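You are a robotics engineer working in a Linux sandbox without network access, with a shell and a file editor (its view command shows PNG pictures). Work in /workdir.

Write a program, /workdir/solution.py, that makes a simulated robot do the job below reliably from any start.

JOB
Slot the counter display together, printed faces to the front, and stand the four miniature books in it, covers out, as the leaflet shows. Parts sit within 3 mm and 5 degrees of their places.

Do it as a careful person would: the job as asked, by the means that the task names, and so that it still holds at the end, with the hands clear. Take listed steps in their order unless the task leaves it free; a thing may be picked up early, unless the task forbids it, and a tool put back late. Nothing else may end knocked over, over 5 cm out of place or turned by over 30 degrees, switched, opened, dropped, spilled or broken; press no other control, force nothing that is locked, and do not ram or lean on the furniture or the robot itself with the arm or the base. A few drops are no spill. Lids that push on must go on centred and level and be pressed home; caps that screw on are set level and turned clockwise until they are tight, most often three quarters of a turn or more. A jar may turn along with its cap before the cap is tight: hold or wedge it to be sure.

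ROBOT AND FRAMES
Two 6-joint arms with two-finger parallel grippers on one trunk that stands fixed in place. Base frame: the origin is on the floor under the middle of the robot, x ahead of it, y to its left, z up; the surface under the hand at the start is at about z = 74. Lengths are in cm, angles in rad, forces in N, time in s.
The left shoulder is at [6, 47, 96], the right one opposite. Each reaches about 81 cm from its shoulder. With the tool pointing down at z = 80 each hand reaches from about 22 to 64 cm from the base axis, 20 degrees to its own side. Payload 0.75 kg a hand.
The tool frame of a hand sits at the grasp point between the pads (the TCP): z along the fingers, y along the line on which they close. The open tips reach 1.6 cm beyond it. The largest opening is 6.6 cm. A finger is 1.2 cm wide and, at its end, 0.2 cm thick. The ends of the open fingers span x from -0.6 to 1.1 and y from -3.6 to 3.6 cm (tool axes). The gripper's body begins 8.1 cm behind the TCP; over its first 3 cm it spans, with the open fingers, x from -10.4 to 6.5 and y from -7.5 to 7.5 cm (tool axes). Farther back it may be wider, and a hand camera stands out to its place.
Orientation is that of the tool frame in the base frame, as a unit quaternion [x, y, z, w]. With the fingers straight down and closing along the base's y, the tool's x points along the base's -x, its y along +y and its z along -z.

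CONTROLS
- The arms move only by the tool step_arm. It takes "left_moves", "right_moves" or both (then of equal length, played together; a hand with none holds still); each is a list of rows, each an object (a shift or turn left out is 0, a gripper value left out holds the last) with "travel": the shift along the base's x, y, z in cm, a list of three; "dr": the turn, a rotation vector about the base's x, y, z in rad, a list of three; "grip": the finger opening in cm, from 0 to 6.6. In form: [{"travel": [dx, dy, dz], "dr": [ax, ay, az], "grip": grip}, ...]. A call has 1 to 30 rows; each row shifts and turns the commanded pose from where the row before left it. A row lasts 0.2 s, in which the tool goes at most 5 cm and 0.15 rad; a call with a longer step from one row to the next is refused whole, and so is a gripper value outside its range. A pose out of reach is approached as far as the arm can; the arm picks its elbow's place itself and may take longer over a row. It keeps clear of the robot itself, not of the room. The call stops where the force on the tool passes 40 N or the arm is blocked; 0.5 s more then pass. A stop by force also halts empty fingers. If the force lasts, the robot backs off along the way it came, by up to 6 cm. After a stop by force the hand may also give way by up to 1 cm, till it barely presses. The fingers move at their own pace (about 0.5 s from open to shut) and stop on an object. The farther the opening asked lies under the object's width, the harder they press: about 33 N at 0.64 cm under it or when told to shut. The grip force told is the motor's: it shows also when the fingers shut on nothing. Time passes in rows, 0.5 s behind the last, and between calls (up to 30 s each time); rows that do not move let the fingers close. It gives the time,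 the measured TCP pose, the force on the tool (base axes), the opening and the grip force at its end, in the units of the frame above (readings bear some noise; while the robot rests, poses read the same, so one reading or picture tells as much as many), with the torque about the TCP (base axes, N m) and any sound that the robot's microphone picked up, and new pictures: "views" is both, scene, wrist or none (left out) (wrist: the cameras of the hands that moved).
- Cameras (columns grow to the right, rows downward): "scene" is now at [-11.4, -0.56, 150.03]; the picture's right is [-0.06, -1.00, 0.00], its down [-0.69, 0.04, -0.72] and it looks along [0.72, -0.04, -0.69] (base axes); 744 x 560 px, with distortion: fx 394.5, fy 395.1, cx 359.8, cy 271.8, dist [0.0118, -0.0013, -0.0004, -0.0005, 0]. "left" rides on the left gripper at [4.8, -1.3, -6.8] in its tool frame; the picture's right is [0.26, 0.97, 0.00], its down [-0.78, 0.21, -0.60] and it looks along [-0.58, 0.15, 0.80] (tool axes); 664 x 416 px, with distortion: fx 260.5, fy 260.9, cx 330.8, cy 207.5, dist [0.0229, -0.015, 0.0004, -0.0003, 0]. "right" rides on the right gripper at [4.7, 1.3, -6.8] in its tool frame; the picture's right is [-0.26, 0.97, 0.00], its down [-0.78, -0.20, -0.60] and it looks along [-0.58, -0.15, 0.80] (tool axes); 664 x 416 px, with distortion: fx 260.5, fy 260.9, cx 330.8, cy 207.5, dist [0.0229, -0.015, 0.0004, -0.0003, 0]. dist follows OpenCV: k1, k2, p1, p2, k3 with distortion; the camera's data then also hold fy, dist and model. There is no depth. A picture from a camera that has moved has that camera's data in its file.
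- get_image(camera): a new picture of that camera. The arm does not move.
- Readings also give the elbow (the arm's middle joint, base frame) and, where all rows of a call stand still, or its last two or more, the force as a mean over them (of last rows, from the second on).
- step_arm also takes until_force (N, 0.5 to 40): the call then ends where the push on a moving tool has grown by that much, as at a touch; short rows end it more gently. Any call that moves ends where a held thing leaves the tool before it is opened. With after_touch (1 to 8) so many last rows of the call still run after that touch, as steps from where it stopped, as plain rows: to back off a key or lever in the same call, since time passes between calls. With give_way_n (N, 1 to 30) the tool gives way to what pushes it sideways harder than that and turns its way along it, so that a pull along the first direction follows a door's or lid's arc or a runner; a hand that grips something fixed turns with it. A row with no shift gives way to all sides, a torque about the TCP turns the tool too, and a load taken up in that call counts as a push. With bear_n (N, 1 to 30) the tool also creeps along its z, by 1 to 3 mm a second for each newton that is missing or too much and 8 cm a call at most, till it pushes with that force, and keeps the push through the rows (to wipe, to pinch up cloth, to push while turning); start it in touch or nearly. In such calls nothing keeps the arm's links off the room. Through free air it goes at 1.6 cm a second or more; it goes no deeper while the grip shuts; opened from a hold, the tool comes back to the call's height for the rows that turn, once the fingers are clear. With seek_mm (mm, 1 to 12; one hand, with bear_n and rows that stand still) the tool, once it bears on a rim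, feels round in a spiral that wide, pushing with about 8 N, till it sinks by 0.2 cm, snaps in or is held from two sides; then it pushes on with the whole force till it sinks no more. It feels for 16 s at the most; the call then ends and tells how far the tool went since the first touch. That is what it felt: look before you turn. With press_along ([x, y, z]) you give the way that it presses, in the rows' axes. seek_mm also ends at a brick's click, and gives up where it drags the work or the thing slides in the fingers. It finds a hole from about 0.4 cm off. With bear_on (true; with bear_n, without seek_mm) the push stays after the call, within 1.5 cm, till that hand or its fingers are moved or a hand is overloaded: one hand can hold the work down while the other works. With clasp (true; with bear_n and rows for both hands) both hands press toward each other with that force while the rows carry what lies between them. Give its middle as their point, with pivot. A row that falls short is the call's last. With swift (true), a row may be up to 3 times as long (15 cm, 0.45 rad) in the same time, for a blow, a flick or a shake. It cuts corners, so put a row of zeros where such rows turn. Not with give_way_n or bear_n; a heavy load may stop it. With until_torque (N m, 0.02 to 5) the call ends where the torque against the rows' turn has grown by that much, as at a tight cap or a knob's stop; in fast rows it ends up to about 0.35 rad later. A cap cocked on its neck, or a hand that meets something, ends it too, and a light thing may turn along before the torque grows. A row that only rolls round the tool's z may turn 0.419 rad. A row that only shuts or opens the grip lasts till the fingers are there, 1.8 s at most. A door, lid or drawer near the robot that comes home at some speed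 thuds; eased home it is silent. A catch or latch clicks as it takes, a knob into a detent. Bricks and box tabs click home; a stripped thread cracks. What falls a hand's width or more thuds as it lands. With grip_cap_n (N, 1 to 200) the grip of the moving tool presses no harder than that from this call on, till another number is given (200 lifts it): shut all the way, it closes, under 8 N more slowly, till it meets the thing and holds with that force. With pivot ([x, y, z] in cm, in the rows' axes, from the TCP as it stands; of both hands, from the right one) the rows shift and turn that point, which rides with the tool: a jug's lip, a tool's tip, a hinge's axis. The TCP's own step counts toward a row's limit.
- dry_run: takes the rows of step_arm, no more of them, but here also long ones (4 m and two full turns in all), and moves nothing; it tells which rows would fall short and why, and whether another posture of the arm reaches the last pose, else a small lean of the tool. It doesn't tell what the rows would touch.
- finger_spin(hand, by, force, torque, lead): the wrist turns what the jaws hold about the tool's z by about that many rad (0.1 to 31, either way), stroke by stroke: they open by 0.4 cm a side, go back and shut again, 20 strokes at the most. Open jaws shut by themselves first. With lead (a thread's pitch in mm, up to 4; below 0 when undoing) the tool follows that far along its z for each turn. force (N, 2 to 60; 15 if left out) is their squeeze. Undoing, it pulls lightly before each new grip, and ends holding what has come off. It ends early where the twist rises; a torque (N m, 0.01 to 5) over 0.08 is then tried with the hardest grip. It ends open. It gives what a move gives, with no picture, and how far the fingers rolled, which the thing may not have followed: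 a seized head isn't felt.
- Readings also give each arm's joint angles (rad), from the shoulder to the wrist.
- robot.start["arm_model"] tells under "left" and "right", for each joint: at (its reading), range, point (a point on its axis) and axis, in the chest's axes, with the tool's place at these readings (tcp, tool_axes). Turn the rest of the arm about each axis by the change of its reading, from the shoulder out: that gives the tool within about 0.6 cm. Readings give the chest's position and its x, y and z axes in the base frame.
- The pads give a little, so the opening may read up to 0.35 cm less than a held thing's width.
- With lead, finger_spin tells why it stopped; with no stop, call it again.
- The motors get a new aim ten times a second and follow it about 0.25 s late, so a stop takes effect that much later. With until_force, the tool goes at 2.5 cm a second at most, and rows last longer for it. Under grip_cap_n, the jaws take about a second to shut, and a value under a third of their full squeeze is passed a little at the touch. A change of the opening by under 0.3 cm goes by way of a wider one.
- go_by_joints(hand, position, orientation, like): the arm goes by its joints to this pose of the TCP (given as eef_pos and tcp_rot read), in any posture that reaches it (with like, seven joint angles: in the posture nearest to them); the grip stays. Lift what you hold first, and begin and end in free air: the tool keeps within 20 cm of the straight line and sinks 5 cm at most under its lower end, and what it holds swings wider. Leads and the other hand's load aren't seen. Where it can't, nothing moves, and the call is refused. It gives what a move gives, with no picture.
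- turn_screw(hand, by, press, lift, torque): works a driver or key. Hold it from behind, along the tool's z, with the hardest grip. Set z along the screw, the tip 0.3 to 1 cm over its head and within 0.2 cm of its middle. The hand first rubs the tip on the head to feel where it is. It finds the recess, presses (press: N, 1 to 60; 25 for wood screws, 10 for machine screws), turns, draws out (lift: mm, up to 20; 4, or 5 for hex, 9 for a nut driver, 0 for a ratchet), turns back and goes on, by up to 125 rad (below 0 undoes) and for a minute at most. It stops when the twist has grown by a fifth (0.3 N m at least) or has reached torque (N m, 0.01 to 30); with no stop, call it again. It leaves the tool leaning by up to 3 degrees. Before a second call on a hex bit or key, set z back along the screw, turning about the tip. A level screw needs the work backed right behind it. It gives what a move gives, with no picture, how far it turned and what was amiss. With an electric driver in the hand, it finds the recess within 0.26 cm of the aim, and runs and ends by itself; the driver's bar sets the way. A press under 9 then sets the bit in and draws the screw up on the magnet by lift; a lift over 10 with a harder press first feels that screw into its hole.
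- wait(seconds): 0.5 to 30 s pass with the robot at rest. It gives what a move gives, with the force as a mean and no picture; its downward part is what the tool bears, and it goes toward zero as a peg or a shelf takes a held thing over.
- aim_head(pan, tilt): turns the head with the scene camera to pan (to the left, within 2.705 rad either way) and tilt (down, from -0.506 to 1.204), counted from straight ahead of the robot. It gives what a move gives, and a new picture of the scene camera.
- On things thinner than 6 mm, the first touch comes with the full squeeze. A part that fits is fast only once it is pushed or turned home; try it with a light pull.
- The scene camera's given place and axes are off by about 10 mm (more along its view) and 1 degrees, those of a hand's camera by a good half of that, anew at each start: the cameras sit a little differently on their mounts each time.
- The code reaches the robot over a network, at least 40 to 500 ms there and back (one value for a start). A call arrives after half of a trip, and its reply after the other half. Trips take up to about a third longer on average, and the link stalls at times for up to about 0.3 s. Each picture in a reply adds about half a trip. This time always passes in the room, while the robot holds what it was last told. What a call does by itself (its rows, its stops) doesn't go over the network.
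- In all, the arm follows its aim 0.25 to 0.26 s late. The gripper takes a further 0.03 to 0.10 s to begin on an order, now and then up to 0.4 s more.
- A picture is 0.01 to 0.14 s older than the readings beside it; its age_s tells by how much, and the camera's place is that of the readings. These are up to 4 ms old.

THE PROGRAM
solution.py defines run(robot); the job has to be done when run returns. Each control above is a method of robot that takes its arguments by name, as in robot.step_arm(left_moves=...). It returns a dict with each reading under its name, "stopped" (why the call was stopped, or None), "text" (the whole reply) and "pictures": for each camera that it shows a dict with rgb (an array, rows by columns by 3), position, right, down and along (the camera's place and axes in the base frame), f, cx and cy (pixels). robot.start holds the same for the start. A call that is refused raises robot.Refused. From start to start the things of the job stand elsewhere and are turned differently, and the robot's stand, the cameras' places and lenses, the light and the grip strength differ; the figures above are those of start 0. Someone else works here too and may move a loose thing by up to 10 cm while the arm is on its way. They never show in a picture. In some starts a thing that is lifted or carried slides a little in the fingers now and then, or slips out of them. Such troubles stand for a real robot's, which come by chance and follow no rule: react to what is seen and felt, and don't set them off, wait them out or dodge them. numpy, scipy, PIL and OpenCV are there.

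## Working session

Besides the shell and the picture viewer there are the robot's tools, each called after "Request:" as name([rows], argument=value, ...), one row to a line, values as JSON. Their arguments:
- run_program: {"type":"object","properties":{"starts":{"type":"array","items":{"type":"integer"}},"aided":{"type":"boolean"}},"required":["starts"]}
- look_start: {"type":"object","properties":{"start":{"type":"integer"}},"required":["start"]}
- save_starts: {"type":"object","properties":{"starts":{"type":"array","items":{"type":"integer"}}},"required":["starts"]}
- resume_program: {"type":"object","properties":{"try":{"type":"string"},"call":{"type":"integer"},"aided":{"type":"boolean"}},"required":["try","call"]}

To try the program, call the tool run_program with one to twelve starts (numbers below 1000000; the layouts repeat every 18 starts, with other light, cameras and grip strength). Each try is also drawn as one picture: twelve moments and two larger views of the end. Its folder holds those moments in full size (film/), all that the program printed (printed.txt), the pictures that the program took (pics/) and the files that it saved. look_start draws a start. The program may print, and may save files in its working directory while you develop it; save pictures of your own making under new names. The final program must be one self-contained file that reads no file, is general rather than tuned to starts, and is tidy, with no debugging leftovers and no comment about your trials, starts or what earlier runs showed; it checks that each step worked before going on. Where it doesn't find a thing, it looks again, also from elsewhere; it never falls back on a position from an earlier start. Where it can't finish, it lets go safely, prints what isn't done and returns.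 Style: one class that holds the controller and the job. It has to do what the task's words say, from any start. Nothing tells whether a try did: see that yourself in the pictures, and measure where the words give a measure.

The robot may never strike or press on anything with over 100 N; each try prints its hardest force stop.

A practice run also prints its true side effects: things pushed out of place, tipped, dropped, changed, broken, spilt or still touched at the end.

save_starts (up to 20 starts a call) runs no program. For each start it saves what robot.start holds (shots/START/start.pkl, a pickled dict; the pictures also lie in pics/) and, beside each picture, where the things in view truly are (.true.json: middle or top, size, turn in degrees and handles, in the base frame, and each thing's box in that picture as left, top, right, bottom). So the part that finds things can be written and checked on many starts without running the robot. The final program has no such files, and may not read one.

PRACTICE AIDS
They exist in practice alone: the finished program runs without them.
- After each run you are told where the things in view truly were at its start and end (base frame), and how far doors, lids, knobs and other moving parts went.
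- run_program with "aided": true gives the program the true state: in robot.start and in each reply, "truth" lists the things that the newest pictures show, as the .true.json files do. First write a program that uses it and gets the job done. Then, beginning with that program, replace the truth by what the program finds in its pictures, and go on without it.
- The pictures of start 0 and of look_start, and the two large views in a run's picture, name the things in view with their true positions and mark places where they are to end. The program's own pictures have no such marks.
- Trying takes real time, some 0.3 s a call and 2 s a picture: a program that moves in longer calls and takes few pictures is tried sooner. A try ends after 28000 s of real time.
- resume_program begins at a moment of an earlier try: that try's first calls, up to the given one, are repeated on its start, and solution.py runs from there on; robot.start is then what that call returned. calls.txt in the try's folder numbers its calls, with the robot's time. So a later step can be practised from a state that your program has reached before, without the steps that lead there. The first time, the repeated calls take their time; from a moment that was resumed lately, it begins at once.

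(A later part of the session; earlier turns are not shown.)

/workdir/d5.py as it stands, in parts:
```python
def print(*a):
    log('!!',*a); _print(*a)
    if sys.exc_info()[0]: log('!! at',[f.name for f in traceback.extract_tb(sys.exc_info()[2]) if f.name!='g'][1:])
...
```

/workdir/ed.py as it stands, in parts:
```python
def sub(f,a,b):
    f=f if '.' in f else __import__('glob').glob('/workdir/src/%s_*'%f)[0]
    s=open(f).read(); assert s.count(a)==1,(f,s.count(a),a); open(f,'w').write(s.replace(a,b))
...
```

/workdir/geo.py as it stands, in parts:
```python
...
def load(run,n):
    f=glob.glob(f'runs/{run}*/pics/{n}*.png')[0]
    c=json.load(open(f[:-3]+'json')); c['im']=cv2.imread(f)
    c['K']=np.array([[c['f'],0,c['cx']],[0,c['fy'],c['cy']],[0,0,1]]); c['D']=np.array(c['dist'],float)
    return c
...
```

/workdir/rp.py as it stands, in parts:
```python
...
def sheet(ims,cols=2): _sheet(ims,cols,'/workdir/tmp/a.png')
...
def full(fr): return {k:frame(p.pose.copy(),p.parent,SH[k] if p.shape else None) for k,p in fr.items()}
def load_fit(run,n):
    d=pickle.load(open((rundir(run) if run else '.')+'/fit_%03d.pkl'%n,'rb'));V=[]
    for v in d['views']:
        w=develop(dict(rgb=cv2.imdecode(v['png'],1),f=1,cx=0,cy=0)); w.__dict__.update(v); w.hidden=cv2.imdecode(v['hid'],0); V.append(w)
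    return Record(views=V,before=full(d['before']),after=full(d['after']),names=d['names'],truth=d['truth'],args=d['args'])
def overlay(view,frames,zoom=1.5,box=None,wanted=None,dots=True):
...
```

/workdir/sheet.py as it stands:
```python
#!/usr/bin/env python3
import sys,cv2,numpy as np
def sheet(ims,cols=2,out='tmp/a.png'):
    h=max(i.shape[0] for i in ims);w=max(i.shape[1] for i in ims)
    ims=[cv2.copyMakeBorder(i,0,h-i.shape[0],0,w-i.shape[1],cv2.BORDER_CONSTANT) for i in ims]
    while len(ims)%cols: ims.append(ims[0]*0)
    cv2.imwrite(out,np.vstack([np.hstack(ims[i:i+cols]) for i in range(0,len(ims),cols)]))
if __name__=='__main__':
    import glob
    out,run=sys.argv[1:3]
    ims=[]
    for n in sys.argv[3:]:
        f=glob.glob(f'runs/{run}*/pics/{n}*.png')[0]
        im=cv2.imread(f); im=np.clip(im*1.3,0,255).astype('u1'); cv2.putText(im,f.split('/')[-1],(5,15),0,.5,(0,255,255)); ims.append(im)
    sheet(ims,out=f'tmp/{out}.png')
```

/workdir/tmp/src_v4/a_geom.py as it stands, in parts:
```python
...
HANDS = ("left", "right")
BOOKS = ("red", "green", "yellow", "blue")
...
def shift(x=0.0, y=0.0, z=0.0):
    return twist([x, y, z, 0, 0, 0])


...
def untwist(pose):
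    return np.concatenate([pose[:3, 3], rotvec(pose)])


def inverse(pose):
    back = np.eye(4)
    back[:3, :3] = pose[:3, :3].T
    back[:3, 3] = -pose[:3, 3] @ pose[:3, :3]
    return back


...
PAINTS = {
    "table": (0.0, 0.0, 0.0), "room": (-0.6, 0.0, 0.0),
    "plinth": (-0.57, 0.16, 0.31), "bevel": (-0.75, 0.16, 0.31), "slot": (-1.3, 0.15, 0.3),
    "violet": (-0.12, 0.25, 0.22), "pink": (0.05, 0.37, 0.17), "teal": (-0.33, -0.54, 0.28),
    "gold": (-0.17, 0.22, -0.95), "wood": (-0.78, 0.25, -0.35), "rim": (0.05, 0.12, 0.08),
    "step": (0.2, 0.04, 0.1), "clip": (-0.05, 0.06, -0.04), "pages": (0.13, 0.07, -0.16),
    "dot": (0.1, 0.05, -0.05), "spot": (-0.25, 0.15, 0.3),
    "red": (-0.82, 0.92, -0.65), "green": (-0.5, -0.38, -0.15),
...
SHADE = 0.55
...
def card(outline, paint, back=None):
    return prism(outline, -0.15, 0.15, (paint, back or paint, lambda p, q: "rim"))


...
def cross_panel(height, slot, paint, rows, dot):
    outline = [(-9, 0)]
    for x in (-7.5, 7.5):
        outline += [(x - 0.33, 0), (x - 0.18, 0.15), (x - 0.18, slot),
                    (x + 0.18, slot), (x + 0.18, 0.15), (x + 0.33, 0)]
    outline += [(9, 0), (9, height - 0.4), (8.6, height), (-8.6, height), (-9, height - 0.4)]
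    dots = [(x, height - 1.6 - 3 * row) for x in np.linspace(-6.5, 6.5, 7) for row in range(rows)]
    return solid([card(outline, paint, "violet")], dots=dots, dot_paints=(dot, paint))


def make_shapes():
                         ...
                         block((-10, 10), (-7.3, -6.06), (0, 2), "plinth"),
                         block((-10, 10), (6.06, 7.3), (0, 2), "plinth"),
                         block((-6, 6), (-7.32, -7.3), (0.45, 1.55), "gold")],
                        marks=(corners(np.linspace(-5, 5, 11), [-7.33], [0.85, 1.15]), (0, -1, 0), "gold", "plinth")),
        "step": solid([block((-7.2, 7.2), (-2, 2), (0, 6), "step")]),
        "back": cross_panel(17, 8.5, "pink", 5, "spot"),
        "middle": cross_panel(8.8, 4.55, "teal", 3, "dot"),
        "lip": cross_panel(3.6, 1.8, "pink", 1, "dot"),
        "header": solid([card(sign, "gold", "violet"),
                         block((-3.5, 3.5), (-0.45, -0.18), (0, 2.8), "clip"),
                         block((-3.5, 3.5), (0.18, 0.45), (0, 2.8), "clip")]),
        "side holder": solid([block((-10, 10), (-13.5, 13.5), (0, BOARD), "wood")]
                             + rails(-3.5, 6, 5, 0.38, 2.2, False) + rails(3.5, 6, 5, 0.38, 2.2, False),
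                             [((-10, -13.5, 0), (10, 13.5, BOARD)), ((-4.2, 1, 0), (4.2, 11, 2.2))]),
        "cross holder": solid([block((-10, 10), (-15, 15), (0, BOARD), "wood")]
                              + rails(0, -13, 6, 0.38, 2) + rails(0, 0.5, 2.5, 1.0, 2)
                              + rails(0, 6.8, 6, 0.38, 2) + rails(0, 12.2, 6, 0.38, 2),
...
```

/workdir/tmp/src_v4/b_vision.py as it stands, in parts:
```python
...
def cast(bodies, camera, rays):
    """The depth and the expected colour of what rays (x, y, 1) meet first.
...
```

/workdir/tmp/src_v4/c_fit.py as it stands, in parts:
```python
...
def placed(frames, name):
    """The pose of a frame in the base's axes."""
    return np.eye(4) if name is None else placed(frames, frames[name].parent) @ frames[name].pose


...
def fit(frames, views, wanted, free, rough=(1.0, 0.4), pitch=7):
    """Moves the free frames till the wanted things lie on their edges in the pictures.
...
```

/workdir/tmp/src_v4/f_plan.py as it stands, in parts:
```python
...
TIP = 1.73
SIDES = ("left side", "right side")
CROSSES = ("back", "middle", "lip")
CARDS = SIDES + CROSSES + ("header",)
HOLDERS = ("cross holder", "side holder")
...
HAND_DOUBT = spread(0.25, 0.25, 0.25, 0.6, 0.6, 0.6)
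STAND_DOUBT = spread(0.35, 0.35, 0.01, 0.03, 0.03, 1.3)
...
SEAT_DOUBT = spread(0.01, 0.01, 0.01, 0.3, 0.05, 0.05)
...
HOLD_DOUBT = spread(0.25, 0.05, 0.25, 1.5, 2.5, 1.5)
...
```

```bash
cd /workdir && python3 rp.py 023_start49 69z 70z | tail -5; cat src/c_fit.py
```

```text
# ---------------------------------------------------------------- fitting

def frame(pose, parent=None, shape=None):
    return Record(pose=pose, parent=parent, shape=shape)


def lineage(frames, name):
    return [] if name is None else [name] + lineage(frames, frames[name].parent)


def placed(frames, name):
    """The pose of a frame in the base's axes."""
    return np.eye(4) if name is None else placed(frames, frames[name].parent) @ frames[name].pose


def attach(frames, name, parent):
    frames[name].pose = inverse(placed(frames, parent)) @ placed(frames, name)
    frames[name].parent = parent


def slopes_of(frames, view, edges, free):
    """Pixels that each edge point moves along its normal with the free frames."""
    camera = placed(frames, view.camera)
    pull, spots = edge_pull(view, camera, edges.points, edges.normal), carry(camera, edges.points)
    names, owner = np.unique(edges.name, return_inverse=True)
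    slopes = [np.zeros((len(pull), 0))]
    for name in free:
        pose = placed(frames, name)
        moved = np.array([name in lineage(frames, other) for other in names], float)[owner]
        moved -= name in lineage(frames, view.camera)
        slopes += [part @ pose[:3, :3] * moved[:, None] for part in (pull, np.cross(spots - pose[:3, 3], pull))]
    return np.hstack(slopes)


def measure(frames, view, wanted, free, doubt, pitch):
    """Looks for the edges of the wanted things in one picture.

    doubt is a square root of the covariance of the free frames.  Where a hand
    is what is wanted, it is the outline of the camera's own fingers."""
    camera = placed(frames, view.camera)
    if wanted[0] in HANDS:
        edges, scores = finger_edges(view, inverse(frames[view.camera].pose), wanted[0]), finger_scores
    else:
        bodies = {name: (part.shape, inverse(camera) @ placed(frames, name)) for name, part in frames.items() if part.shape}
        edges, scores = visible_edges(view, camera, bodies, wanted, pitch), edge_scores
    if not len(edges.name):
        return None
    slopes = slopes_of(frames, view, edges, free)
    reach = np.clip(2.5 * np.percentile(np.linalg.norm(slopes @ doubt, axis=1), 90) + 3, 4, 80)
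    steps = np.arange(-np.ceil(3 * reach / view.aside) - 4, np.ceil(3 * reach / view.aside) + 5) * view.aside / 3
    pixels = project(view, edges.points)[:, None] + steps[:, None] * edges.normal[:, None]
    score = scores(view, edges, pixels) * within(view, pixels[:, 4:-4], 1)
    places, worth = edge_peaks(view, pixels, steps[4:-4], score)
    _, line, count = np.unique(edges.line, return_inverse=True, return_counts=True)
    return Record(name=edges.name, slopes=slopes, steps=steps[4:-4], score=score, places=places,
                  worth=worth, weight=1 / np.sqrt(1 + count[line] / 4), edges=edges, view=view)


def rough_step(sights, step, offset, doubt, random):
    """Adds to a step, within doubt, what puts most edge points on edges, by ever narrower sampling."""
    rows = [np.abs(sight.slopes @ doubt).max(1) > 0.1 for sight in sights]
    parts = [(sight.slopes[chosen], sight.score[chosen].astype(np.float32), sight.weight[chosen], sight.steps)
             for sight, chosen in zip(sights, rows) if chosen.any()]
    if not parts:
        return step
    _, sizes, modes = np.linalg.svd(np.vstack([part[0] for part in parts]) @ doubt, full_matrices=False)
    modes = modes[sizes / np.sqrt(sum(map(np.sum, rows))) > 0.25]
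    if not len(modes):
        return step
    doubt = doubt @ modes.T

    def merit(draws, root):
        total = -0.5 * ((draws + offset @ modes.T) ** 2).sum(1)
        for slopes, score, weight, steps in parts:
            stride = steps[1] - steps[0]
            blur = np.clip(0.3 * np.median(np.linalg.norm(slopes @ doubt @ root, axis=1)), 0.7, 5) / stride
            wide = cv2.GaussianBlur(cv2.dilate(score, np.ones((1, 2 * int(blur) + 1))), (6 * int(blur) + 3, 1), blur)
            columns = ((slopes @ doubt @ draws.T + (slopes @ step - steps[0])[:, None]) / stride).astype(np.float32)
            lines = np.repeat(np.arange(len(score), dtype=np.float32)[:, None], len(draws), 1)
            total += weight @ cv2.remap(wide, columns, lines, cv2.INTER_LINEAR)
        return total

    ends = [np.zeros(len(modes))]
    for width in (1.4, 0.9, 0.4):
        mean, root = ends[0], np.eye(len(modes)) * width
        for _ in range(3 + len(modes)):
            draws = mean + random.standard_normal((40 + 50 * len(modes), len(modes))) @ root.T
            draws[0] = mean
            best = draws[np.argsort(-merit(draws, root))[:6 + 3 * len(modes)]]
            mean = best[:len(best) // 2].mean(0)
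            root = np.linalg.cholesky(0.8 * np.cov(best.T).reshape(len(modes), -1) + 0.2 * root @ root.T)
        ends.append(mean)
    return step + doubt @ ends[np.argmax(merit(np.array(ends), 0 * root))]


def fine_step(sights, offset, sigma, widths):
    """The least-squares step onto the nearest edges, and its covariance."""
    slopes, places, worth, weight = (np.concatenate([getattr(sight, key) for sight in sights])
                                     for key in ("slopes", "places", "worth", "weight"))
    slopes = slopes * sigma
    step = np.zeros(len(sigma))
    for width in widths:
        share = worth * np.exp(-0.5 * ((places - (slopes @ step)[:, None]) / width) ** 2)
        share /= share.sum(1, keepdims=True) + 0.08
        trust = (share * worth).sum(1) * weight ** 2 / (0.6 * width) ** 2
        aim = (share * places).sum(1) / (share.sum(1) + 1e-9)
        normal = slopes.T @ (slopes * trust[:, None]) + np.eye(len(sigma))
        step = np.linalg.solve(normal, slopes.T @ (trust * aim) - offset)
    return step * sigma, np.linalg.inv(normal) * np.outer(sigma, sigma)


def fit(frames, views, wanted, free, rough=(1.0, 0.4), pitch=7):
    """Moves the free frames till the wanted things lie on their edges in the pictures.

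    free gives each frame's standard deviations about its own axes.  The result
    tells for each thing how many edge points should show, and what share does."""
    sigma = np.concatenate([np.maximum(free[name], 1e-6) for name in free])
    first = {name: frames[name].pose for name in free}
    moved, covariance = np.zeros(len(sigma)), np.diag(sigma ** 2)
    random = np.random.default_rng(0)
    stages = list(rough) + [(2.0, 1.6, 1.3, 1.1), (1.2, 1.0, 0.8, 0.8), (0.8, 0.7, 0.7)]
    for stage in stages:
        doubt = np.diag(sigma) * (stage if np.isscalar(stage) else 0)
        sights = [measure(frames, view, wanted, free, doubt, pitch * (1.5 if np.isscalar(stage) else 1)) for view in views]
        sights = [sight for sight in sights if sight]
        if not sights:
            return Record(count=dict.fromkeys(wanted, 0), share=dict.fromkeys(wanted, 0.0), sigma=dict(free), sights=[])
        if np.isscalar(stage):
            step = np.zeros(len(sigma))
            for own in np.arange(len(sigma)).reshape(-1, 6):
                step = rough_step(sights, step, (moved / sigma)[own] * stage, doubt[:, own], random)
        else:
            step, covariance = fine_step(sights, moved / sigma, sigma, stage)
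        moved += step
        for name, six in zip(free, moved.reshape(-1, 6)):
            frames[name].pose = first[name] @ twist(six)
    name = np.concatenate([sight.name for sight in sights])
    found = np.concatenate([(sight.worth * (np.abs(sight.places - (sight.slopes @ step)[:, None]) < 1.3)).max(1)
                            for sight in sights])
    return Record(count={key: int((name == key).sum()) for key in wanted},
                  share={key: float(np.minimum(found[name == key] / 0.4, 1).sum() / max((name == key).sum(), 1)) for key in wanted},
                  sigma=dict(zip(free, np.sqrt(np.diag(covariance)).reshape(-1, 6))), sights=sights)
```

View /workdir/tmp/a.png

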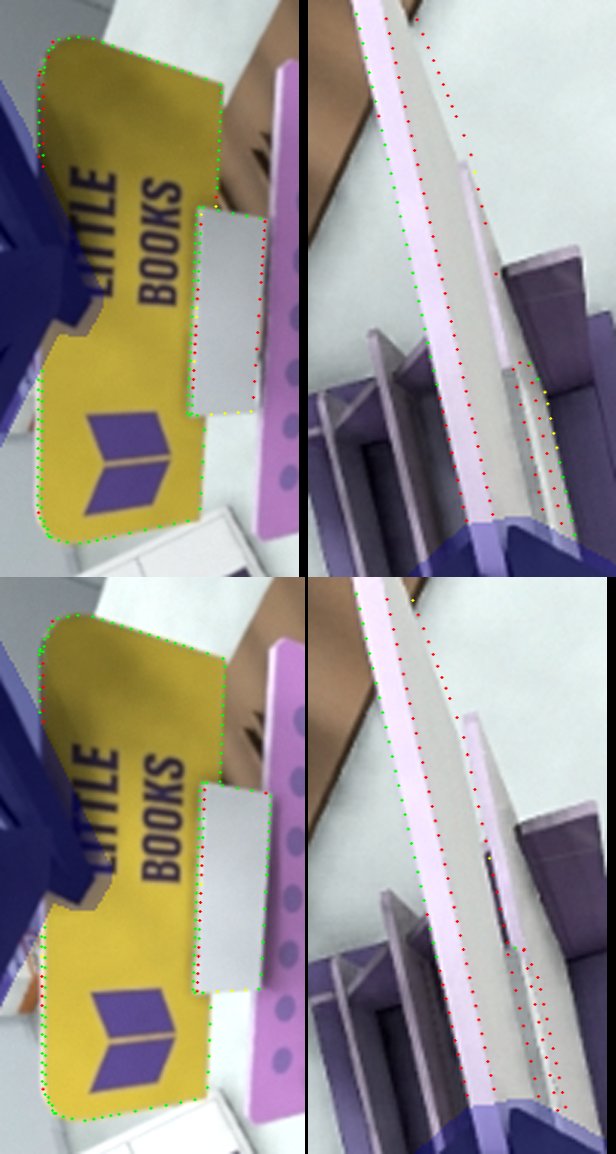

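```bash
cd /workdir && cat src/b_vision.py && cat > t22.py <<'E'
from rp import *
f=load_fit('023_start49',69)
v=f.views[1]
print(v.size)
a=overlay(v,f.after,3,(230,0,480,260),['header','back'],False)
b=overlay(v,f.after,3,(230,0,480,260),['header','back'],True)
sheet([a,b])
E
python3 t22.py
```

```text
# ---------------------------------------------------------------- pictures

def develop(picture):
    """A picture with its lens data, and its colours in the terms of PAINTS."""
    rgb = picture["rgb"].astype(np.float32)
    logs = np.log(rgb + 4)
    mix = np.array([[1 / 3, 1 / 3, 1 / 3], [1, -1, 0], [-0.5, -0.5, 1]], np.float32)
    colours = cv2.transform(logs, mix)
    few = cv2.blur(colours, (5, 5))[2::5, 2::5].reshape(-1, 3)
    bright = few[few[:, 0] > np.percentile(few[:, 0], 55)]
    white = np.zeros(3)
    for reach in (0.2, 0.12, 0.07, 0.05):
        grey = bright[np.hypot(*(bright - white)[:, 1:].T) < reach]
        if len(grey) > 30:
            white = np.array([np.percentile(grey[:, 0], 65), *np.median(grey[:, 1:], 0)])
    return Record(rgb=rgb, colours=colours - white.astype(np.float32), size=np.array(rgb.shape[1::-1]),
                  focal=np.array([picture["f"], picture.get("fy", picture["f"])]),
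                  centre=np.array([picture["cx"], picture["cy"]]),
                  dist=np.array(picture.get("dist", np.zeros(5)), float), maps={})


def camera_pose(picture):
    pose = np.eye(4)
    axes = np.array([picture["right"], picture["down"], picture["along"]], float).T
    pose[:3, :3] = Rotation.from_matrix(axes).as_matrix()
    pose[:3, 3] = picture["position"]
    return pose


def project(view, points):
    """The pixels of points that are given in the camera's axes."""
    flat = points[..., :2] / np.maximum(points[..., 2:], 0.05)
    x, y = flat[..., 0], flat[..., 1]
    square = np.minimum(x * x + y * y, 3.0)
    k1, k2, p1, p2 = view.dist[:4]
    bent = flat * (1 + square * (k1 + k2 * square))[..., None]
    bent[..., 0] += 2 * p1 * np.clip(x * y, -2, 2) + p2 * (square + 2 * np.minimum(x * x, 3))
    bent[..., 1] += 2 * p2 * np.clip(x * y, -2, 2) + p1 * (square + 2 * np.minimum(y * y, 3))
    return bent * view.focal + view.centre


def within(view, pixels, margin):
    return np.all((pixels > margin) & (pixels < view.size - 1 - margin), axis=-1)


def lookup(image, pixels):
    pixels = pixels.astype(np.float32)
    return cv2.remap(image, pixels[..., 0], pixels[..., 1], cv2.INTER_LINEAR, borderMode=cv2.BORDER_REPLICATE)


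def hull_mask(view, hulls):
    """Where convex things, given by their corners in the camera's axes, show."""
    mask = np.zeros(view.size[::-1], np.uint8)
    steps = np.linspace(0, 1, 9)[:, None, None, None]
    for hull in hulls:
        if hull[:, 2].min() < 1:
            hull = (hull[:, None] * steps + hull[None] * (1 - steps)).reshape(-1, 3)
        hull = hull[hull[:, 2] > 0.4]
        if len(hull) > 2:
            outline = cv2.convexHull(np.round(project(view, hull)).astype(np.int32))
            cv2.fillConvexPoly(mask, outline, 1)
    return mask


def cast(bodies, camera, rays):
    """The depth and the expected colour of what rays (x, y, 1) meet first.

    bodies are pairs of a shape and its pose in the camera's axes."""
    up = camera[2, :3]
    slope = rays @ up
    depth = np.where(slope < -1e-3, (TABLE_Z - camera[2, 3]) / np.minimum(slope, -1e-3), 1e4)
    spot = camera[:2, 3] + depth[:, None] * (rays @ camera[:2, :3].T)
    on_table = (spot[:, 0] > 24) & (spot[:, 0] < 90) & (np.abs(spot[:, 1]) < 70)
    colour = np.where(on_table[:, None], PAINTS["table"], PAINTS["room"])
    for shape, pose in bodies:
        quads, normals = carry(pose, shape.quads), shape.normals @ pose[:3, :3].T
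        offsets = np.einsum("fi,fi->f", quads[:, 0], normals)
        facing = np.flatnonzero((offsets < 0) & (quads[..., 2].max(1) > 0))
        chosen = np.arange(len(rays))
        if len(facing) and quads[..., 2].min() > 0.1:
            flat = (quads[..., :2] / quads[..., 2:]).reshape(-1, 2)
            chosen = np.flatnonzero(np.all((rays[:, :2] >= flat.min(0)) & (rays[:, :2] <= flat.max(0)), 1))
        if not len(facing) or not len(chosen):
            continue
        quads = quads[facing]
        walls = np.cross(np.roll(quads, -1, 1), quads).transpose(1, 2, 0)
        ray, face = np.nonzero((rays[chosen] @ walls).min(0) >= 0)
        ray, face = chosen[ray], facing[face]
        far = offsets[face] / np.minimum(np.einsum("ni,ni->n", rays[ray], normals[face]), -1e-9)
        order = np.argsort(-far)
        order = order[far[order] < depth[ray[order]]]
        ray, face = ray[order], face[order]
        depth[ray] = far[order]
        colour[ray] = shape.paints[face]
        colour[ray, 0] -= SHADE * (1 - np.maximum(normals[face] @ up, -0.3))
    return depth, colour


def image_normals(view, points, ways):
    """The normals of edges in the picture, and their pixels for each cm."""
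    run = (ways[:, :2] - points[:, :2] / points[:, 2:] * ways[:, 2:]) / points[:, 2:] * view.focal[0]
    pace = np.linalg.norm(run, axis=1) + 1e-6
    return np.c_[run[:, 1], -run[:, 0]] / pace[:, None], pace


def visible_edges(view, camera, bodies, wanted, pitch):
    """Points on the edges of the wanted bodies that the camera should see.

    They lie about pitch pixels apart and come with the colours that are to be
    expected before and behind the edge."""
    found = []
    for number, name in enumerate(wanted):
        shape, pose = bodies[name]
        points = carry(pose, shape.points)
        normal, pace = image_normals(view, points, shape.ways @ pose[:3, :3].T)
        stride = 2 ** np.clip(np.round(np.log2(pitch / (pace * SPACING))), 0, np.where(shape.printed, 2, 6))
        legible = points @ pose[:3, 1] / (points ** 2).sum(1) * view.focal[0] > 2.5 * view.aside
        keep = ((shape.order % stride == 0) & (legible | ~shape.printed) & (points[:, 2] > 2)
                & within(view, project(view, points), 3))
        found.append([column[keep] for column in (np.full(len(keep), name), shape.line + 1000 * number,
                                                  points, normal, shape.printed)])
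    name, line, points, normal, printed = columns = [np.concatenate(column) for column in zip(*found)]
    if len(name):
        keep = lookup(view.hidden, project(view, points)[:, None])[:, 0] == 0
        keep &= cast(bodies.values(), camera, points / points[:, 2:])[0] > points[:, 2] - 0.03
        name, line, points, normal, printed = (column[keep] for column in columns)
    rays, beside = points / points[:, 2:], np.c_[normal, np.zeros(len(name))] * view.aside / view.focal[0]
    before, behind = np.split(cast(bodies.values(), camera, np.vstack([rays - beside, rays + beside]))[1], 2)
    for owner in np.unique(name[printed]):
        dots = printed & (name == owner)
        behind[dots], before[dots] = (tone(paint, 0) for paint in bodies[owner][0].dot_paints)
    keep = np.linalg.norm((behind - before) * [LIGHT, 1, 1], axis=1) > 0.08
    return Record(name=name[keep], line=line[keep], points=points[keep], normal=normal[keep],
                  before=before[keep], behind=behind[keep])


def edge_scores(view, edges, pixels):
    """How well the picture shows each expected edge at pixels along its normal."""
    weights = np.array([LIGHT, 1, 1], np.float32)
    along_edge = edges.normal[:, None, ::-1] * [1.0, -1.0]
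    line = sum(lookup(view.colours, pixels + step * along_edge) for step in (-1, 0, 1)) / 3 * weights
    line = cv2.blur(line, (3, 1))
    before, behind = line[:, :-8], line[:, 8:]
    want_before, want_behind = ((side * weights).astype(np.float32)[:, None] for side in (edges.before, edges.behind))
    want, rise = want_behind - want_before, behind - before
    size = np.linalg.norm(want, axis=2)
    along = np.maximum((rise * want).sum(2) / size, 0)
    agree = along / (np.linalg.norm(rise, axis=2) + 0.01)
    off = np.array([before - want_before, behind - want_behind])
    off[..., 0] -= np.clip(off[..., 0].mean(0), -1.3 * LIGHT, 0)
    misfit = (off ** 2).sum((0, 3)) / (0.1 + 0.25 * size) ** 2
    score = np.tanh(along / (0.05 + 0.3 * size)) * agree ** 2 / (1 + (misfit / 3) ** 2)
    return score * (lookup(view.hidden, pixels[:, 4:-4]) == 0)


def finger_edges(view, tool, hand):
    """Points on the outline of the camera's own fingers, with outward normals."""
    points, ways, inner, line = finger_shape(view.gap)
    points = carry(tool, points)
    normal, _ = image_normals(view, points, ways @ tool[:3, :3].T)
    outward = project(view, points) - project(view, carry(tool, inner))
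    normal *= np.sign((outward * normal).sum(1))[:, None]
    return Record(name=np.full(len(points), hand), line=line, points=points, normal=normal)


def finger_scores(view, edges, pixels):
    """How well a black finger ends at pixels along each normal."""
    line = cv2.blur(lookup(view.colours, pixels), (3, 1))
    before, behind = line[:, :-8], line[:, 8:]
    black = (before[..., 0] < -0.9) & (np.linalg.norm(before[..., 1:], axis=2) < 0.3)
    return black * np.tanh(np.maximum(behind[..., 0] - np.maximum(before[..., 0], -1.7), 0) / 0.6)


def edge_peaks(view, pixels, steps, score):
    """The places where the colour changes most steeply, with their scores."""
    raw = cv2.blur(lookup(view.rgb, pixels), (3, 1))
    steep = np.linalg.norm(raw[:, 5:-3] - raw[:, 3:-5], axis=2)
    left, middle, right = steep[:, :-2], steep[:, 1:-1], steep[:, 2:]
    fine = 0.5 * (left - right) / np.minimum(left - 2 * middle + right, -1e-3)
    places = steps[1:-1] + (steps[1] - steps[0]) * np.clip(fine, -0.5, 0.5)
    worth = score[:, 1:-1] * (middle > left) * (middle >= right) * middle / (middle + 2)
    best = np.argsort(-worth, axis=1)[:, :4]
    return np.take_along_axis(places, best, 1), np.take_along_axis(worth, best, 1)


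def edge_pull(view, camera, points, normal):
    """Pixels along the normal for each cm that points move along the base's axes."""
    sideways = normal * view.focal / points[:, 2:]
    inward = -(sideways * points[:, :2]).sum(1) / points[:, 2]
    return np.c_[sideways, inward] @ camera[:3, :3].T
[664 416]
```

View /workdir/tmp/a.png

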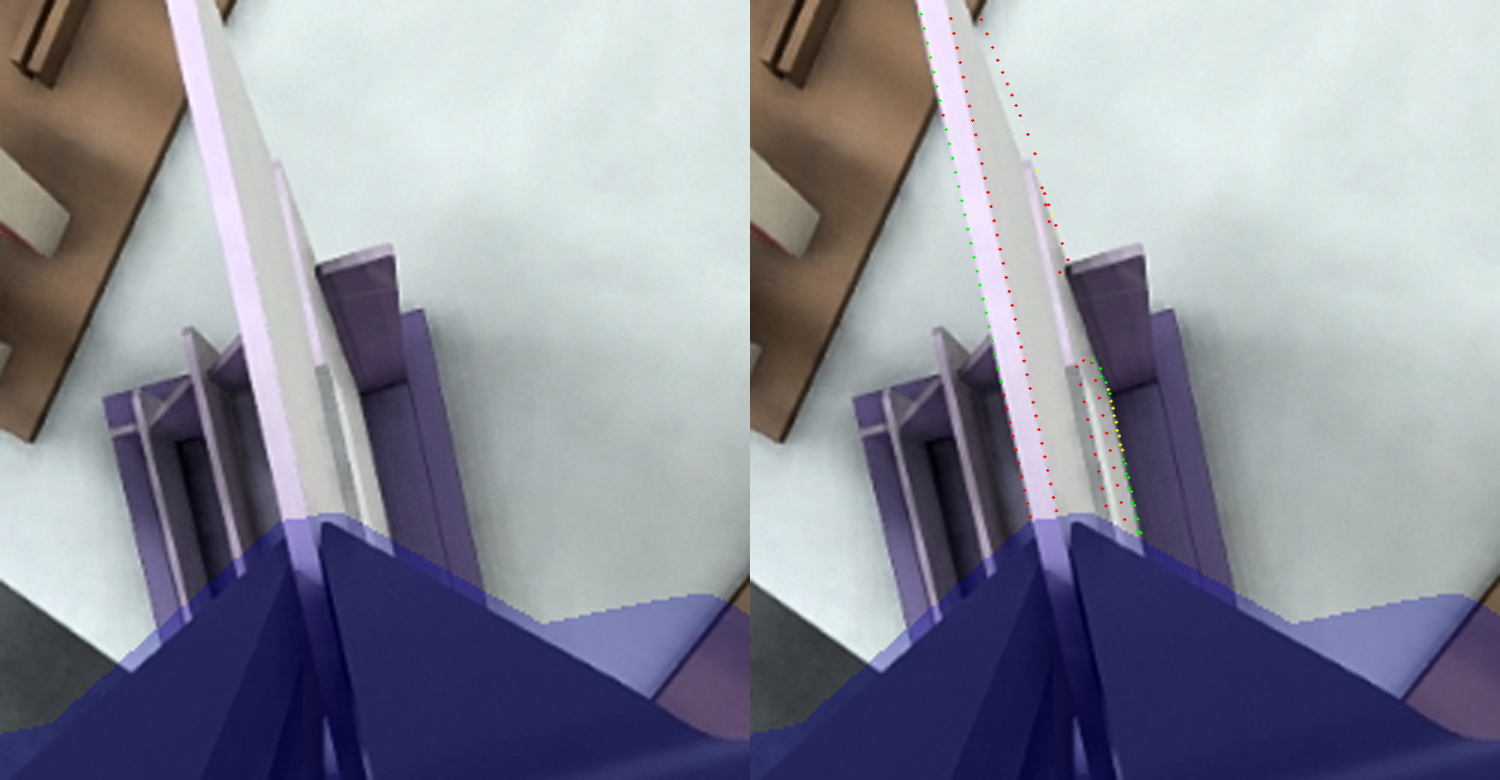

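```bash
cd /workdir && cat > t22.py <<'E'
from rp import *
import collections
from multiprocessing import Pool
def faces_of(view,frames):
    cam=placed(frames,view.camera)
    names=[n for n in frames if frames[n].shape]
    bodies=[];keys=[None]
    for n in names:
        s=copy.copy(frames[n].shape)
        ids=np.arange(len(s.quads))+len(keys)
        for q,nm,p in zip(s.quads,s.normals,s.paints):
            pn=[k for k,v in PAINTS.items() if np.allclose(v,p)][0]
            keys.append((n,pn,tuple(np.round(nm).astype(int))))
        s.paints=np.c_[np.zeros(len(ids)),ids,ids]
        bodies.append((s,inverse(cam)@placed(frames,n)))
    st=2
    ys,xs=np.mgrid[0:view.size[1]:st,0:view.size[0]:st]
    K=np.array([[view.focal[0],0,view.centre[0]],[0,view.focal[1],view.centre[1]],[0,0,1]])
    r=cv2.undistortPoints(np.c_[xs.ravel(),ys.ravel()].astype(float)[:,None],K,view.dist)[:,0]
    rays=np.c_[r,np.ones(len(r))]
    ids=np.round(cast(bodies,cam,rays)[1][:,1]).astype(int)
    ukeys=list(dict.fromkeys(keys)); m=np.array([ukeys.index(k) for k in keys])
    ids=m[ids].reshape(xs.shape).astype(np.float32)
    flat=(cv2.dilate(ids,np.ones((3,3)))==cv2.erode(ids,np.ones((3,3))))&(view.hidden[::st,::st]==0)&(ids>0)
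    out=[]
    for i in np.unique(ids[flat]).astype(int):
        sel=flat&(ids==i)
        if sel.sum()<12: continue
        n,pn,nm=ukeys[i]
        up=(placed(frames,n)[:3,:3]@nm)[2]/np.linalg.norm(nm)
        c=np.median(view.colours[::st,::st][sel],0)
        out.append((ukeys[i],view.camera[0],c+[SHADE*(1-max(up,-.3)),0,0]))
    return out
def job(a):
    try:
        f=load_fit(*a); return [o for v in f.views for o in faces_of(v,f.after)]
    except FileNotFoundError: return []
jobs=[(os.path.basename(d),n) for d in glob.glob('/workdir/runs/023_*') for n in range(2,100,3)]
with Pool(8) as p: res=sum(p.map(job,jobs),[])
pickle.dump(res,open('/workdir/tmp/faces.pkl','wb'))
G=collections.defaultdict(list)
for k,c,col in res: G[k].append(col)
for k in sorted(G):
    a=np.array(G[k])
    if len(a)>=8 and k[0] not in HOLDERS+('right side',)+BOOKS[1:]: print(k[0],k[1],list(map(int,k[2])),len(a),np.median(a,0),'iqr',np.subtract(*np.percentile(a,[75,25],0)),'model',PAINTS[k[1]])
E
nproc; time python3 t22.py
```

```text
2
back pink [0, -1, 0] 356 [0.03 0.38 0.19] iqr [0.4  0.02 0.04] model (0.05, 0.37, 0.17)
back rim [0, 0, 1] 45 [-0.15  0.11  0.06] iqr [0.39 0.   0.01] model (0.05, 0.12, 0.08)
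back rim [1, 0, 0] 22 [-0.32  0.12  0.05] iqr [0.15 0.01 0.02] model (0.05, 0.12, 0.08)
back violet [0, 1, 0] 18 [ 0.34  0.04 -0.03] iqr [0.15 0.01 0.01] model (-0.12, 0.25, 0.22)
header clip [0, -1, 0] 121 [0.18 0.02 0.01] iqr [0.4  0.04 0.05] model (-0.05, 0.06, -0.04)
header clip [0, 0, 1] 16 [-0.36  0.03 -0.01] iqr [0.18 0.01 0.01] model (-0.05, 0.06, -0.04)
header clip [0, 1, 0] 9 [-0.13  0.05 -0.04] iqr [0.12 0.01 0.01] model (-0.05, 0.06, -0.04)
header gold [0, -1, 0] 273 [-0.12  0.19 -0.92] iqr [0.27 0.04 0.25] model (-0.17, 0.22, -0.95)
header rim [0, 0, 1] 42 [-0.11  0.11  0.06] iqr [0.27 0.01 0.01] model (0.05, 0.12, 0.08)
header rim [1, 0, 0] 25 [-0.29  0.12  0.04] iqr [0.08 0.01 0.02] model (0.05, 0.12, 0.08)
header violet [0, 1, 0] 20 [ 0.42  0.03 -0.03] iqr [0.25 0.01 0.01] model (-0.12, 0.25, 0.22)
left side rim [-1, 0, 0] 12 [-0.44  0.13  0.08] iqr [0.44 0.02 0.04] model (0.05, 0.12, 0.08)
left side rim [-1, 0, 1] 54 [-0.66  0.12  0.08] iqr [0.32 0.01 0.01] model (0.05, 0.12, 0.08)
left side rim [0, 0, 1] 10 [-0.07  0.11  0.04] iqr [0.38 0.   0.07] model (0.05, 0.12, 0.08)
left side violet [0, -1, 0] 384 [-0.5   0.25  0.3 ] iqr [0.39 0.06 0.07] model (-0.12, 0.25, 0.22)
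lip pink [0, -1, 0] 146 [0.04 0.35 0.16] iqr [0.19 0.06 0.08] model (0.05, 0.37, 0.17)
lip rim [0, 0, 1] 43 [-0.02  0.12  0.03] iqr [0.97 0.01 0.06] model (0.05, 0.12, 0.08)
lip violet [0, 1, 0] 80 [-0.26  0.05  0.01] iqr [0.77 0.05 0.12] model (-0.12, 0.25, 0.22)
middle rim [0, 0, 1] 69 [-0.15  0.12  0.07] iqr [0.51 0.01 0.05] model (0.05, 0.12, 0.08)
middle teal [0, -1, 0] 309 [-0.29 -0.52  0.3 ] iqr [0.29 0.12 0.1 ] model (-0.33, -0.54, 0.28)
middle violet [0, 1, 0] 48 [-0.75  0.14  0.08] iqr [0.85 0.04 0.09] model (-0.12, 0.25, 0.22)
plinth bevel [1, 0, 1] 8 [-0.7   0.21  0.39] iqr [0.1  0.01 0.02] model (-0.75, 0.16, 0.31)
plinth gold [0, -1, 0] 57 [-0.34  0.18 -0.97] iqr [0.14 0.   0.05] model (-0.17, 0.22, -0.95)
plinth plinth [0, -1, 0] 99 [-0.64  0.18  0.36] iqr [0.19 0.05 0.1 ] model (-0.57, 0.16, 0.31)
plinth plinth [0, 0, 1] 466 [-0.76  0.17  0.33] iqr [0.29 0.03 0.04] model (-0.57, 0.16, 0.31)
plinth plinth [0, 1, 0] 14 [-0.63  0.18  0.32] iqr [0.1  0.01 0.02] model (-0.57, 0.16, 0.31)
plinth plinth [1, 0, 0] 50 [-0.66  0.18  0.31] iqr [0.32 0.04 0.04] model (-0.57, 0.16, 0.31)
plinth slot [0, 0, 1] 12 [-1.13  0.13  0.24] iqr [0.74 0.02 0.06] model (-1.3, 0.15, 0.3)
plinth slot [1, 0, 0] 22 [-1.09  0.16  0.37] iqr [1.09 0.21 0.37] model (-1.3, 0.15, 0.3)
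red pages [0, 0, 1] 119 [ 0.11  0.06 -0.14] iqr [0.52 0.01 0.03] model (0.13, 0.07, -0.16)
red pages [1, 0, 0] 103 [ 0.18  0.08 -0.16] iqr [0.33 0.03 0.02] model (0.13, 0.07, -0.16)
red red [-1, 0, 0] 19 [-0.59  0.79 -0.53] iqr [0.5  0.46 0.26] model (-0.82, 0.92, -0.65)
red red [0, -1, 0] 166 [-0.72  0.88 -0.61] iqr [0.27 0.22 0.15] model (-0.82, 0.92, -0.65)
red red [0, 1, 0] 39 [-0.57  0.9  -0.58] iqr [0.15 0.16 0.13] model (-0.82, 0.92, -0.65)
step step [-1, 0, 0] 23 [0.17 0.03 0.13] iqr [0.12 0.02 0.05] model (0.2, 0.04, 0.1)
step step [0, -1, 0] 105 [0.   0.04 0.17] iqr [0.24 0.02 0.07] model (0.2, 0.04, 0.1)
step step [0, 0, 1] 351 [-0.19  0.04  0.13] iqr [0.69 0.03 0.06] model (0.2, 0.04, 0.1)
step step [0, 1, 0] 32 [0.13 0.07 0.08] iqr [0.22 0.01 0.02] model (0.2, 0.04, 0.1)
step step [1, 0, 0] 20 [0.09 0.04 0.11] iqr [0.18 0.04 0.08] model (0.2, 0.04, 0.1)
real	4m50.879s
user	9m13.749s
sys	0m4.979s
```

```bash
cd /workdir && python3 - <<'E'
import pickle,collections,numpy as np
np.set_printoptions(precision=2,suppress=True)
res=pickle.load(open('tmp/faces.pkl','rb'))
G=collections.defaultdict(list)
for k,c,col in res: G[k+(c,)].append(col)
for k in sorted(G):
    a=np.array(G[k])
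    if k[1] in('violet','clip'): print(k[0],k[1],list(map(int,k[2])),k[3],len(a),np.median(a,0),np.percentile(a[:,0],[10,90]))
E
cat ed.py; ls t1?.py t2?.py; head -30 t21.py
```

```text
back violet [0, 1, 0] r 18 [ 0.34  0.04 -0.03] [0.16 0.46]
header clip [0, -1, 0] l 70 [0.18 0.02 0.01] [-0.16  0.39]
header clip [0, -1, 0] r 45 [ 0.12  0.07 -0.04] [-0.23  0.54]
header clip [0, -1, 0] s 6 [ 0.51  0.03 -0.01] [0.44 0.54]
header clip [0, 0, 1] l 1 [ 0.39  0.04 -0.08] [0.39 0.39]
header clip [0, 0, 1] r 15 [-0.36  0.03 -0.01] [-0.54 -0.29]
header clip [0, 1, 0] r 9 [-0.13  0.05 -0.04] [-0.18  0.01]
header clip [1, 0, 0] r 2 [-1.    0.24  0.1 ] [-1.03 -0.97]
header violet [0, 1, 0] r 20 [ 0.42  0.03 -0.03] [0.14 0.44]
left side violet [0, -1, 0] l 181 [-0.52  0.23  0.29] [-1.18 -0.21]
left side violet [0, -1, 0] r 172 [-0.52  0.27  0.31] [-0.95 -0.18]
left side violet [0, -1, 0] s 31 [-0.05  0.26  0.27] [-0.65  0.19]
left side violet [0, 1, 0] l 3 [-0.43  0.26  0.28] [-0.43 -0.41]
lip violet [0, 1, 0] l 10 [ 0.06  0.05 -0.01] [-0.05  0.11]
lip violet [0, 1, 0] r 70 [-0.44  0.04  0.02] [-0.76  0.32]
middle violet [0, 1, 0] r 48 [-0.75  0.14  0.08] [-1.02  0.38]
right side violet [0, -1, 0] l 24 [-0.11  0.15  0.16] [-0.2  0.2]
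right side violet [0, -1, 0] r 74 [-0.36  0.27  0.27] [-0.55 -0.01]
right side violet [0, -1, 0] s 37 [-0.02  0.24  0.21] [-0.27  0.19]
right side violet [0, 1, 0] l 157 [-0.66  0.19  0.3 ] [-0.95 -0.28]
right side violet [0, 1, 0] r 17 [-0.39  0.24  0.27] [-0.84 -0.23]
def sub(f,a,b):
    f=f if '.' in f else __import__('glob').glob('/workdir/src/%s_*'%f)[0]
    s=open(f).read(); assert s.count(a)==1,(f,s.count(a),a); open(f,'w').write(s.replace(a,b))
def between(f,a,b,new):
    f=f if '.' in f else __import__('glob').glob('/workdir/src/%s_*'%f)[0]
    s=open(f).read(); i=s.index(a); j=s.index(b,i) if b else len(s); open(f,'w').write(s[:i]+new+s[j:])
t10.py
t11.py
t12.py
t13.py
t14.py
t15.py
t16.py
t17.py
t18.py
t19.py
t20.py
t21.py
t22.py
exec(open('/workdir/t19.py').read().split("if __name__=='__main__':\n  E")[0])
E=[]
for run,cs in CASES.items():
    for k,x,y in cs:
        f=load_fit(run,k); res=[]
        for w in (2.8,2.77,2.74):
            for b in BOOKS: SH[b]=solid([block((-w,w),(-1.1+(2.8-w),1.1-(2.8-w)),(2.8-w,8.2-(2.8-w)),'pages',b,b)])
            res.append(est(f))
        E.append([r[0]-[x,y] for r in res])
        print(run[4:],k,f.names[0],*E[-1],*[np.array([r[i] for r in res]) for i in (1,2)],flush=True)
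E=np.array(E); print('mean',*E.mean(0)); print('rms',*np.sqrt((E**2).mean(0)))
```

```bash
cd /workdir && cat t19.py | head -40; cat rf2.py | head -50
```

```text
exec(open('/workdir/rp.py').read().split("if __name__")[0])
CASES={'021_start18':[(84,.06,-.09),(98,-.21,-.09),(107,.08,-.16),(115,-.01,-.09)],
'021_start19':[(87,.01,-.07),(88,-.05,-.28),(97,-.04,-.11),(116,-.04,-.03)],
'020_start6':[(71,-.21,.06),(87,.21,-.09),(95,.15,-.09)],
'022_start22':[(154,.05,-.02),(155,.13,-.23),(157,.2,-.44),(162,.05,.12),(163,.12,.05)]}
def est(f):
    fr=full(f.before); n=f.names[0]
    free={h:HAND_DOUBT for h in HANDS}
    free['plinth']=STAND_DOUBT
    for k in f.names:
        if k in CARDS: free[k]=SEAT_DOUBT*3
        elif k not in('plinth',n):
            p=fr[k].pose; fr[k].pose=shift(*p[:2,3],SEATS[k][2,3])@turn(z=yaw_of(p))
            if k=='step': fr[k].pose=SEATS[k]
            free[k]=SMALL_DOUBT*.25
    h=fr['left hold']
    s=untwist(h.pose); s[[1,3,5]]=0; h.pose=twist(s)
    free['left hold']=CLAMP_DOUBT
    r=fit(fr,f.views,f.names,free)
    o=inverse(placed(fr,'plinth')@SEATS[n])@placed(fr,n)
    return carry(o,[0,0,4.1])[:2],rotvec(o)[0]/DEG,r.share[n],r.share['left side'],r.sigma['left hold'][4]/DEG,fr
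if __name__=='__main__':
  E=[]
  for run,cs in CASES.items():
    for k,x,y in cs:
        f=load_fit(run,k); res=[]
        for SHADOW in (0,.75,1): res.append(est(f))
        E.append([r[0]-[x,y] for r in res])
        print(run[4:],k,f.names[0],*E[-1],*[np.array([r[i] for r in res]) for i in (1,2,3)],'%.2f'%res[1][4],flush=True)
  E=np.array(E); print('mean',*E.mean(0)); print('rms',*np.sqrt((E**2).mean(0)))
"""rf2.py RUN:N[z] ... as rf.py, but draws the fit even where it is rejected"""
__name__='y'
exec(open('/workdir/rf.py').read())
_fit=fit; LAST=[]
def fit(frames,*a,**k):
    r=_fit(frames,*a,**k); LAST.append(full(frames)); print('  ',{n:(r.count[n],round(r.share[n],2)) for n in r.count}); return r
ims=[]
for arg in sys.argv[1:]:
    run,n=arg.split(':'); f=load_fit(run,int(n.strip('zh'))); a=again(f); print(arg,a.ok)
    ims+=[overlay(v,LAST[-1],750,'auto',f.names[:1] if 'z' in n else None) for v in f.views if 'h' not in n or v.camera!='scene']
sheet(ims,2)
```

```bash
cd /workdir && python3 - <<'E'
from ed import *
sub('a','''"violet": (-0.12, 0.25, 0.22), "pink"''','''"violet": (-0.2, 0.25, 0.25), "pink"''')
sub('a','''"step": (0.2, 0.04, 0.1), "clip": (-0.05, 0.06, -0.04), "pages": (0.13, 0.07, -0.16),
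    "dot": (0.1, 0.05, -0.05), "spot": (-0.25, 0.15, 0.3),''','''"step": (0.2, 0.04, 0.1), "clip": (0.05, 0.03, -0.02), "pages": (0.13, 0.07, -0.16),
    "plain": (0.25, 0.04, -0.03), "dot": (0.1, 0.05, -0.05), "spot": (-0.25, 0.15, 0.3),''')
sub('a','card(outline, paint, "violet")','card(outline, paint, "plain")')
sub('a','card(sign, "gold", "violet")','card(sign, "gold", "plain")')
E
cat > t23.py <<'E'
exec(open('/workdir/rp.py').read().split("if __name__")[0])
def est(f):
    fr=full(f.before); n=f.names[0]
    free={h:HAND_DOUBT for h in HANDS}
    free['plinth']=STAND_DOUBT
    for k in f.names:
        if k in CARDS and k!=n: free[k]=SEAT_DOUBT
    free['right hold']=HOLD_DOUBT
    r=fit(fr,f.views,f.names,free)
    return fr,r
ims=[]
for k in range(66,89,2):
    f=load_fit('023_start49',k)
    fr,r=est(f)
    out=[]
    for g in (f.after,fr):
        o=inverse(placed(g,'back')@shift(z=15))@placed(g,'header')
        out+=['foot y %.2f'%o[1,3],'hold',untwist(g['right hold'].pose)[[1,3,5]]*[1,57,57]]
    print(k,*out,'%.2f'%r.share['header'],flush=True)
    if k in (70,76): ims+=[overlay(f.views[1],fr,3,(230,0,480,260),['header','back'],True)]
sheet(ims)
E
time python3 t23.py
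```

```text
66 foot y -0.03 hold [ 0.01 -0.5  -0.03] foot y -0.08 hold [-0.   -0.09  0.06] 0.72
68 foot y -0.20 hold [-0.01 -0.32  0.07] foot y -0.17 hold [-0.01 -0.54 -0.18] 0.75
70 foot y -0.16 hold [ 0.01 -0.6  -0.11] foot y -0.14 hold [ 0.01 -0.64 -0.24] 0.73
72 foot y 0.46 hold [ 0.01 -1.65 -0.58] foot y 0.51 hold [ 0.01 -1.83 -0.77] 0.75
74 foot y -0.12 hold [ 0.   -0.61 -0.32] foot y -0.15 hold [-0.   -0.3  -0.22] 0.76
76 foot y -0.12 hold [ 0.03 -0.95 -0.6 ] foot y -0.17 hold [ 0.01 -0.43 -0.32] 0.75
78 foot y -0.10 hold [ 0.01 -0.3  -0.24] foot y -0.14 hold [-0.   -0.04 -0.01] 0.73
80 foot y 0.21 hold [ 0.06 -1.82 -1.42] foot y -0.00 hold [ 0.01 -0.2  -0.21] 0.74
82 foot y -0.18 hold [ 0.03 -1.39 -0.86] foot y -0.34 hold [-0.   -0.27  0.02] 0.72
84 foot y -0.34 hold [ 0.02 -0.46 -0.53] foot y -0.42 hold [ 0.   -0.05 -0.02] 0.71
86 foot y -0.18 hold [ 0.02 -0.6  -0.5 ] foot y -0.17 hold [ 0.01 -0.74 -0.53] 0.73
88 foot y -0.02 hold [ 0.04 -1.12 -1.12] foot y -0.12 hold [ 0.01 -0.35 -0.37] 0.72
real	0m18.412s
user	0m22.570s
sys	0m0.550s
```

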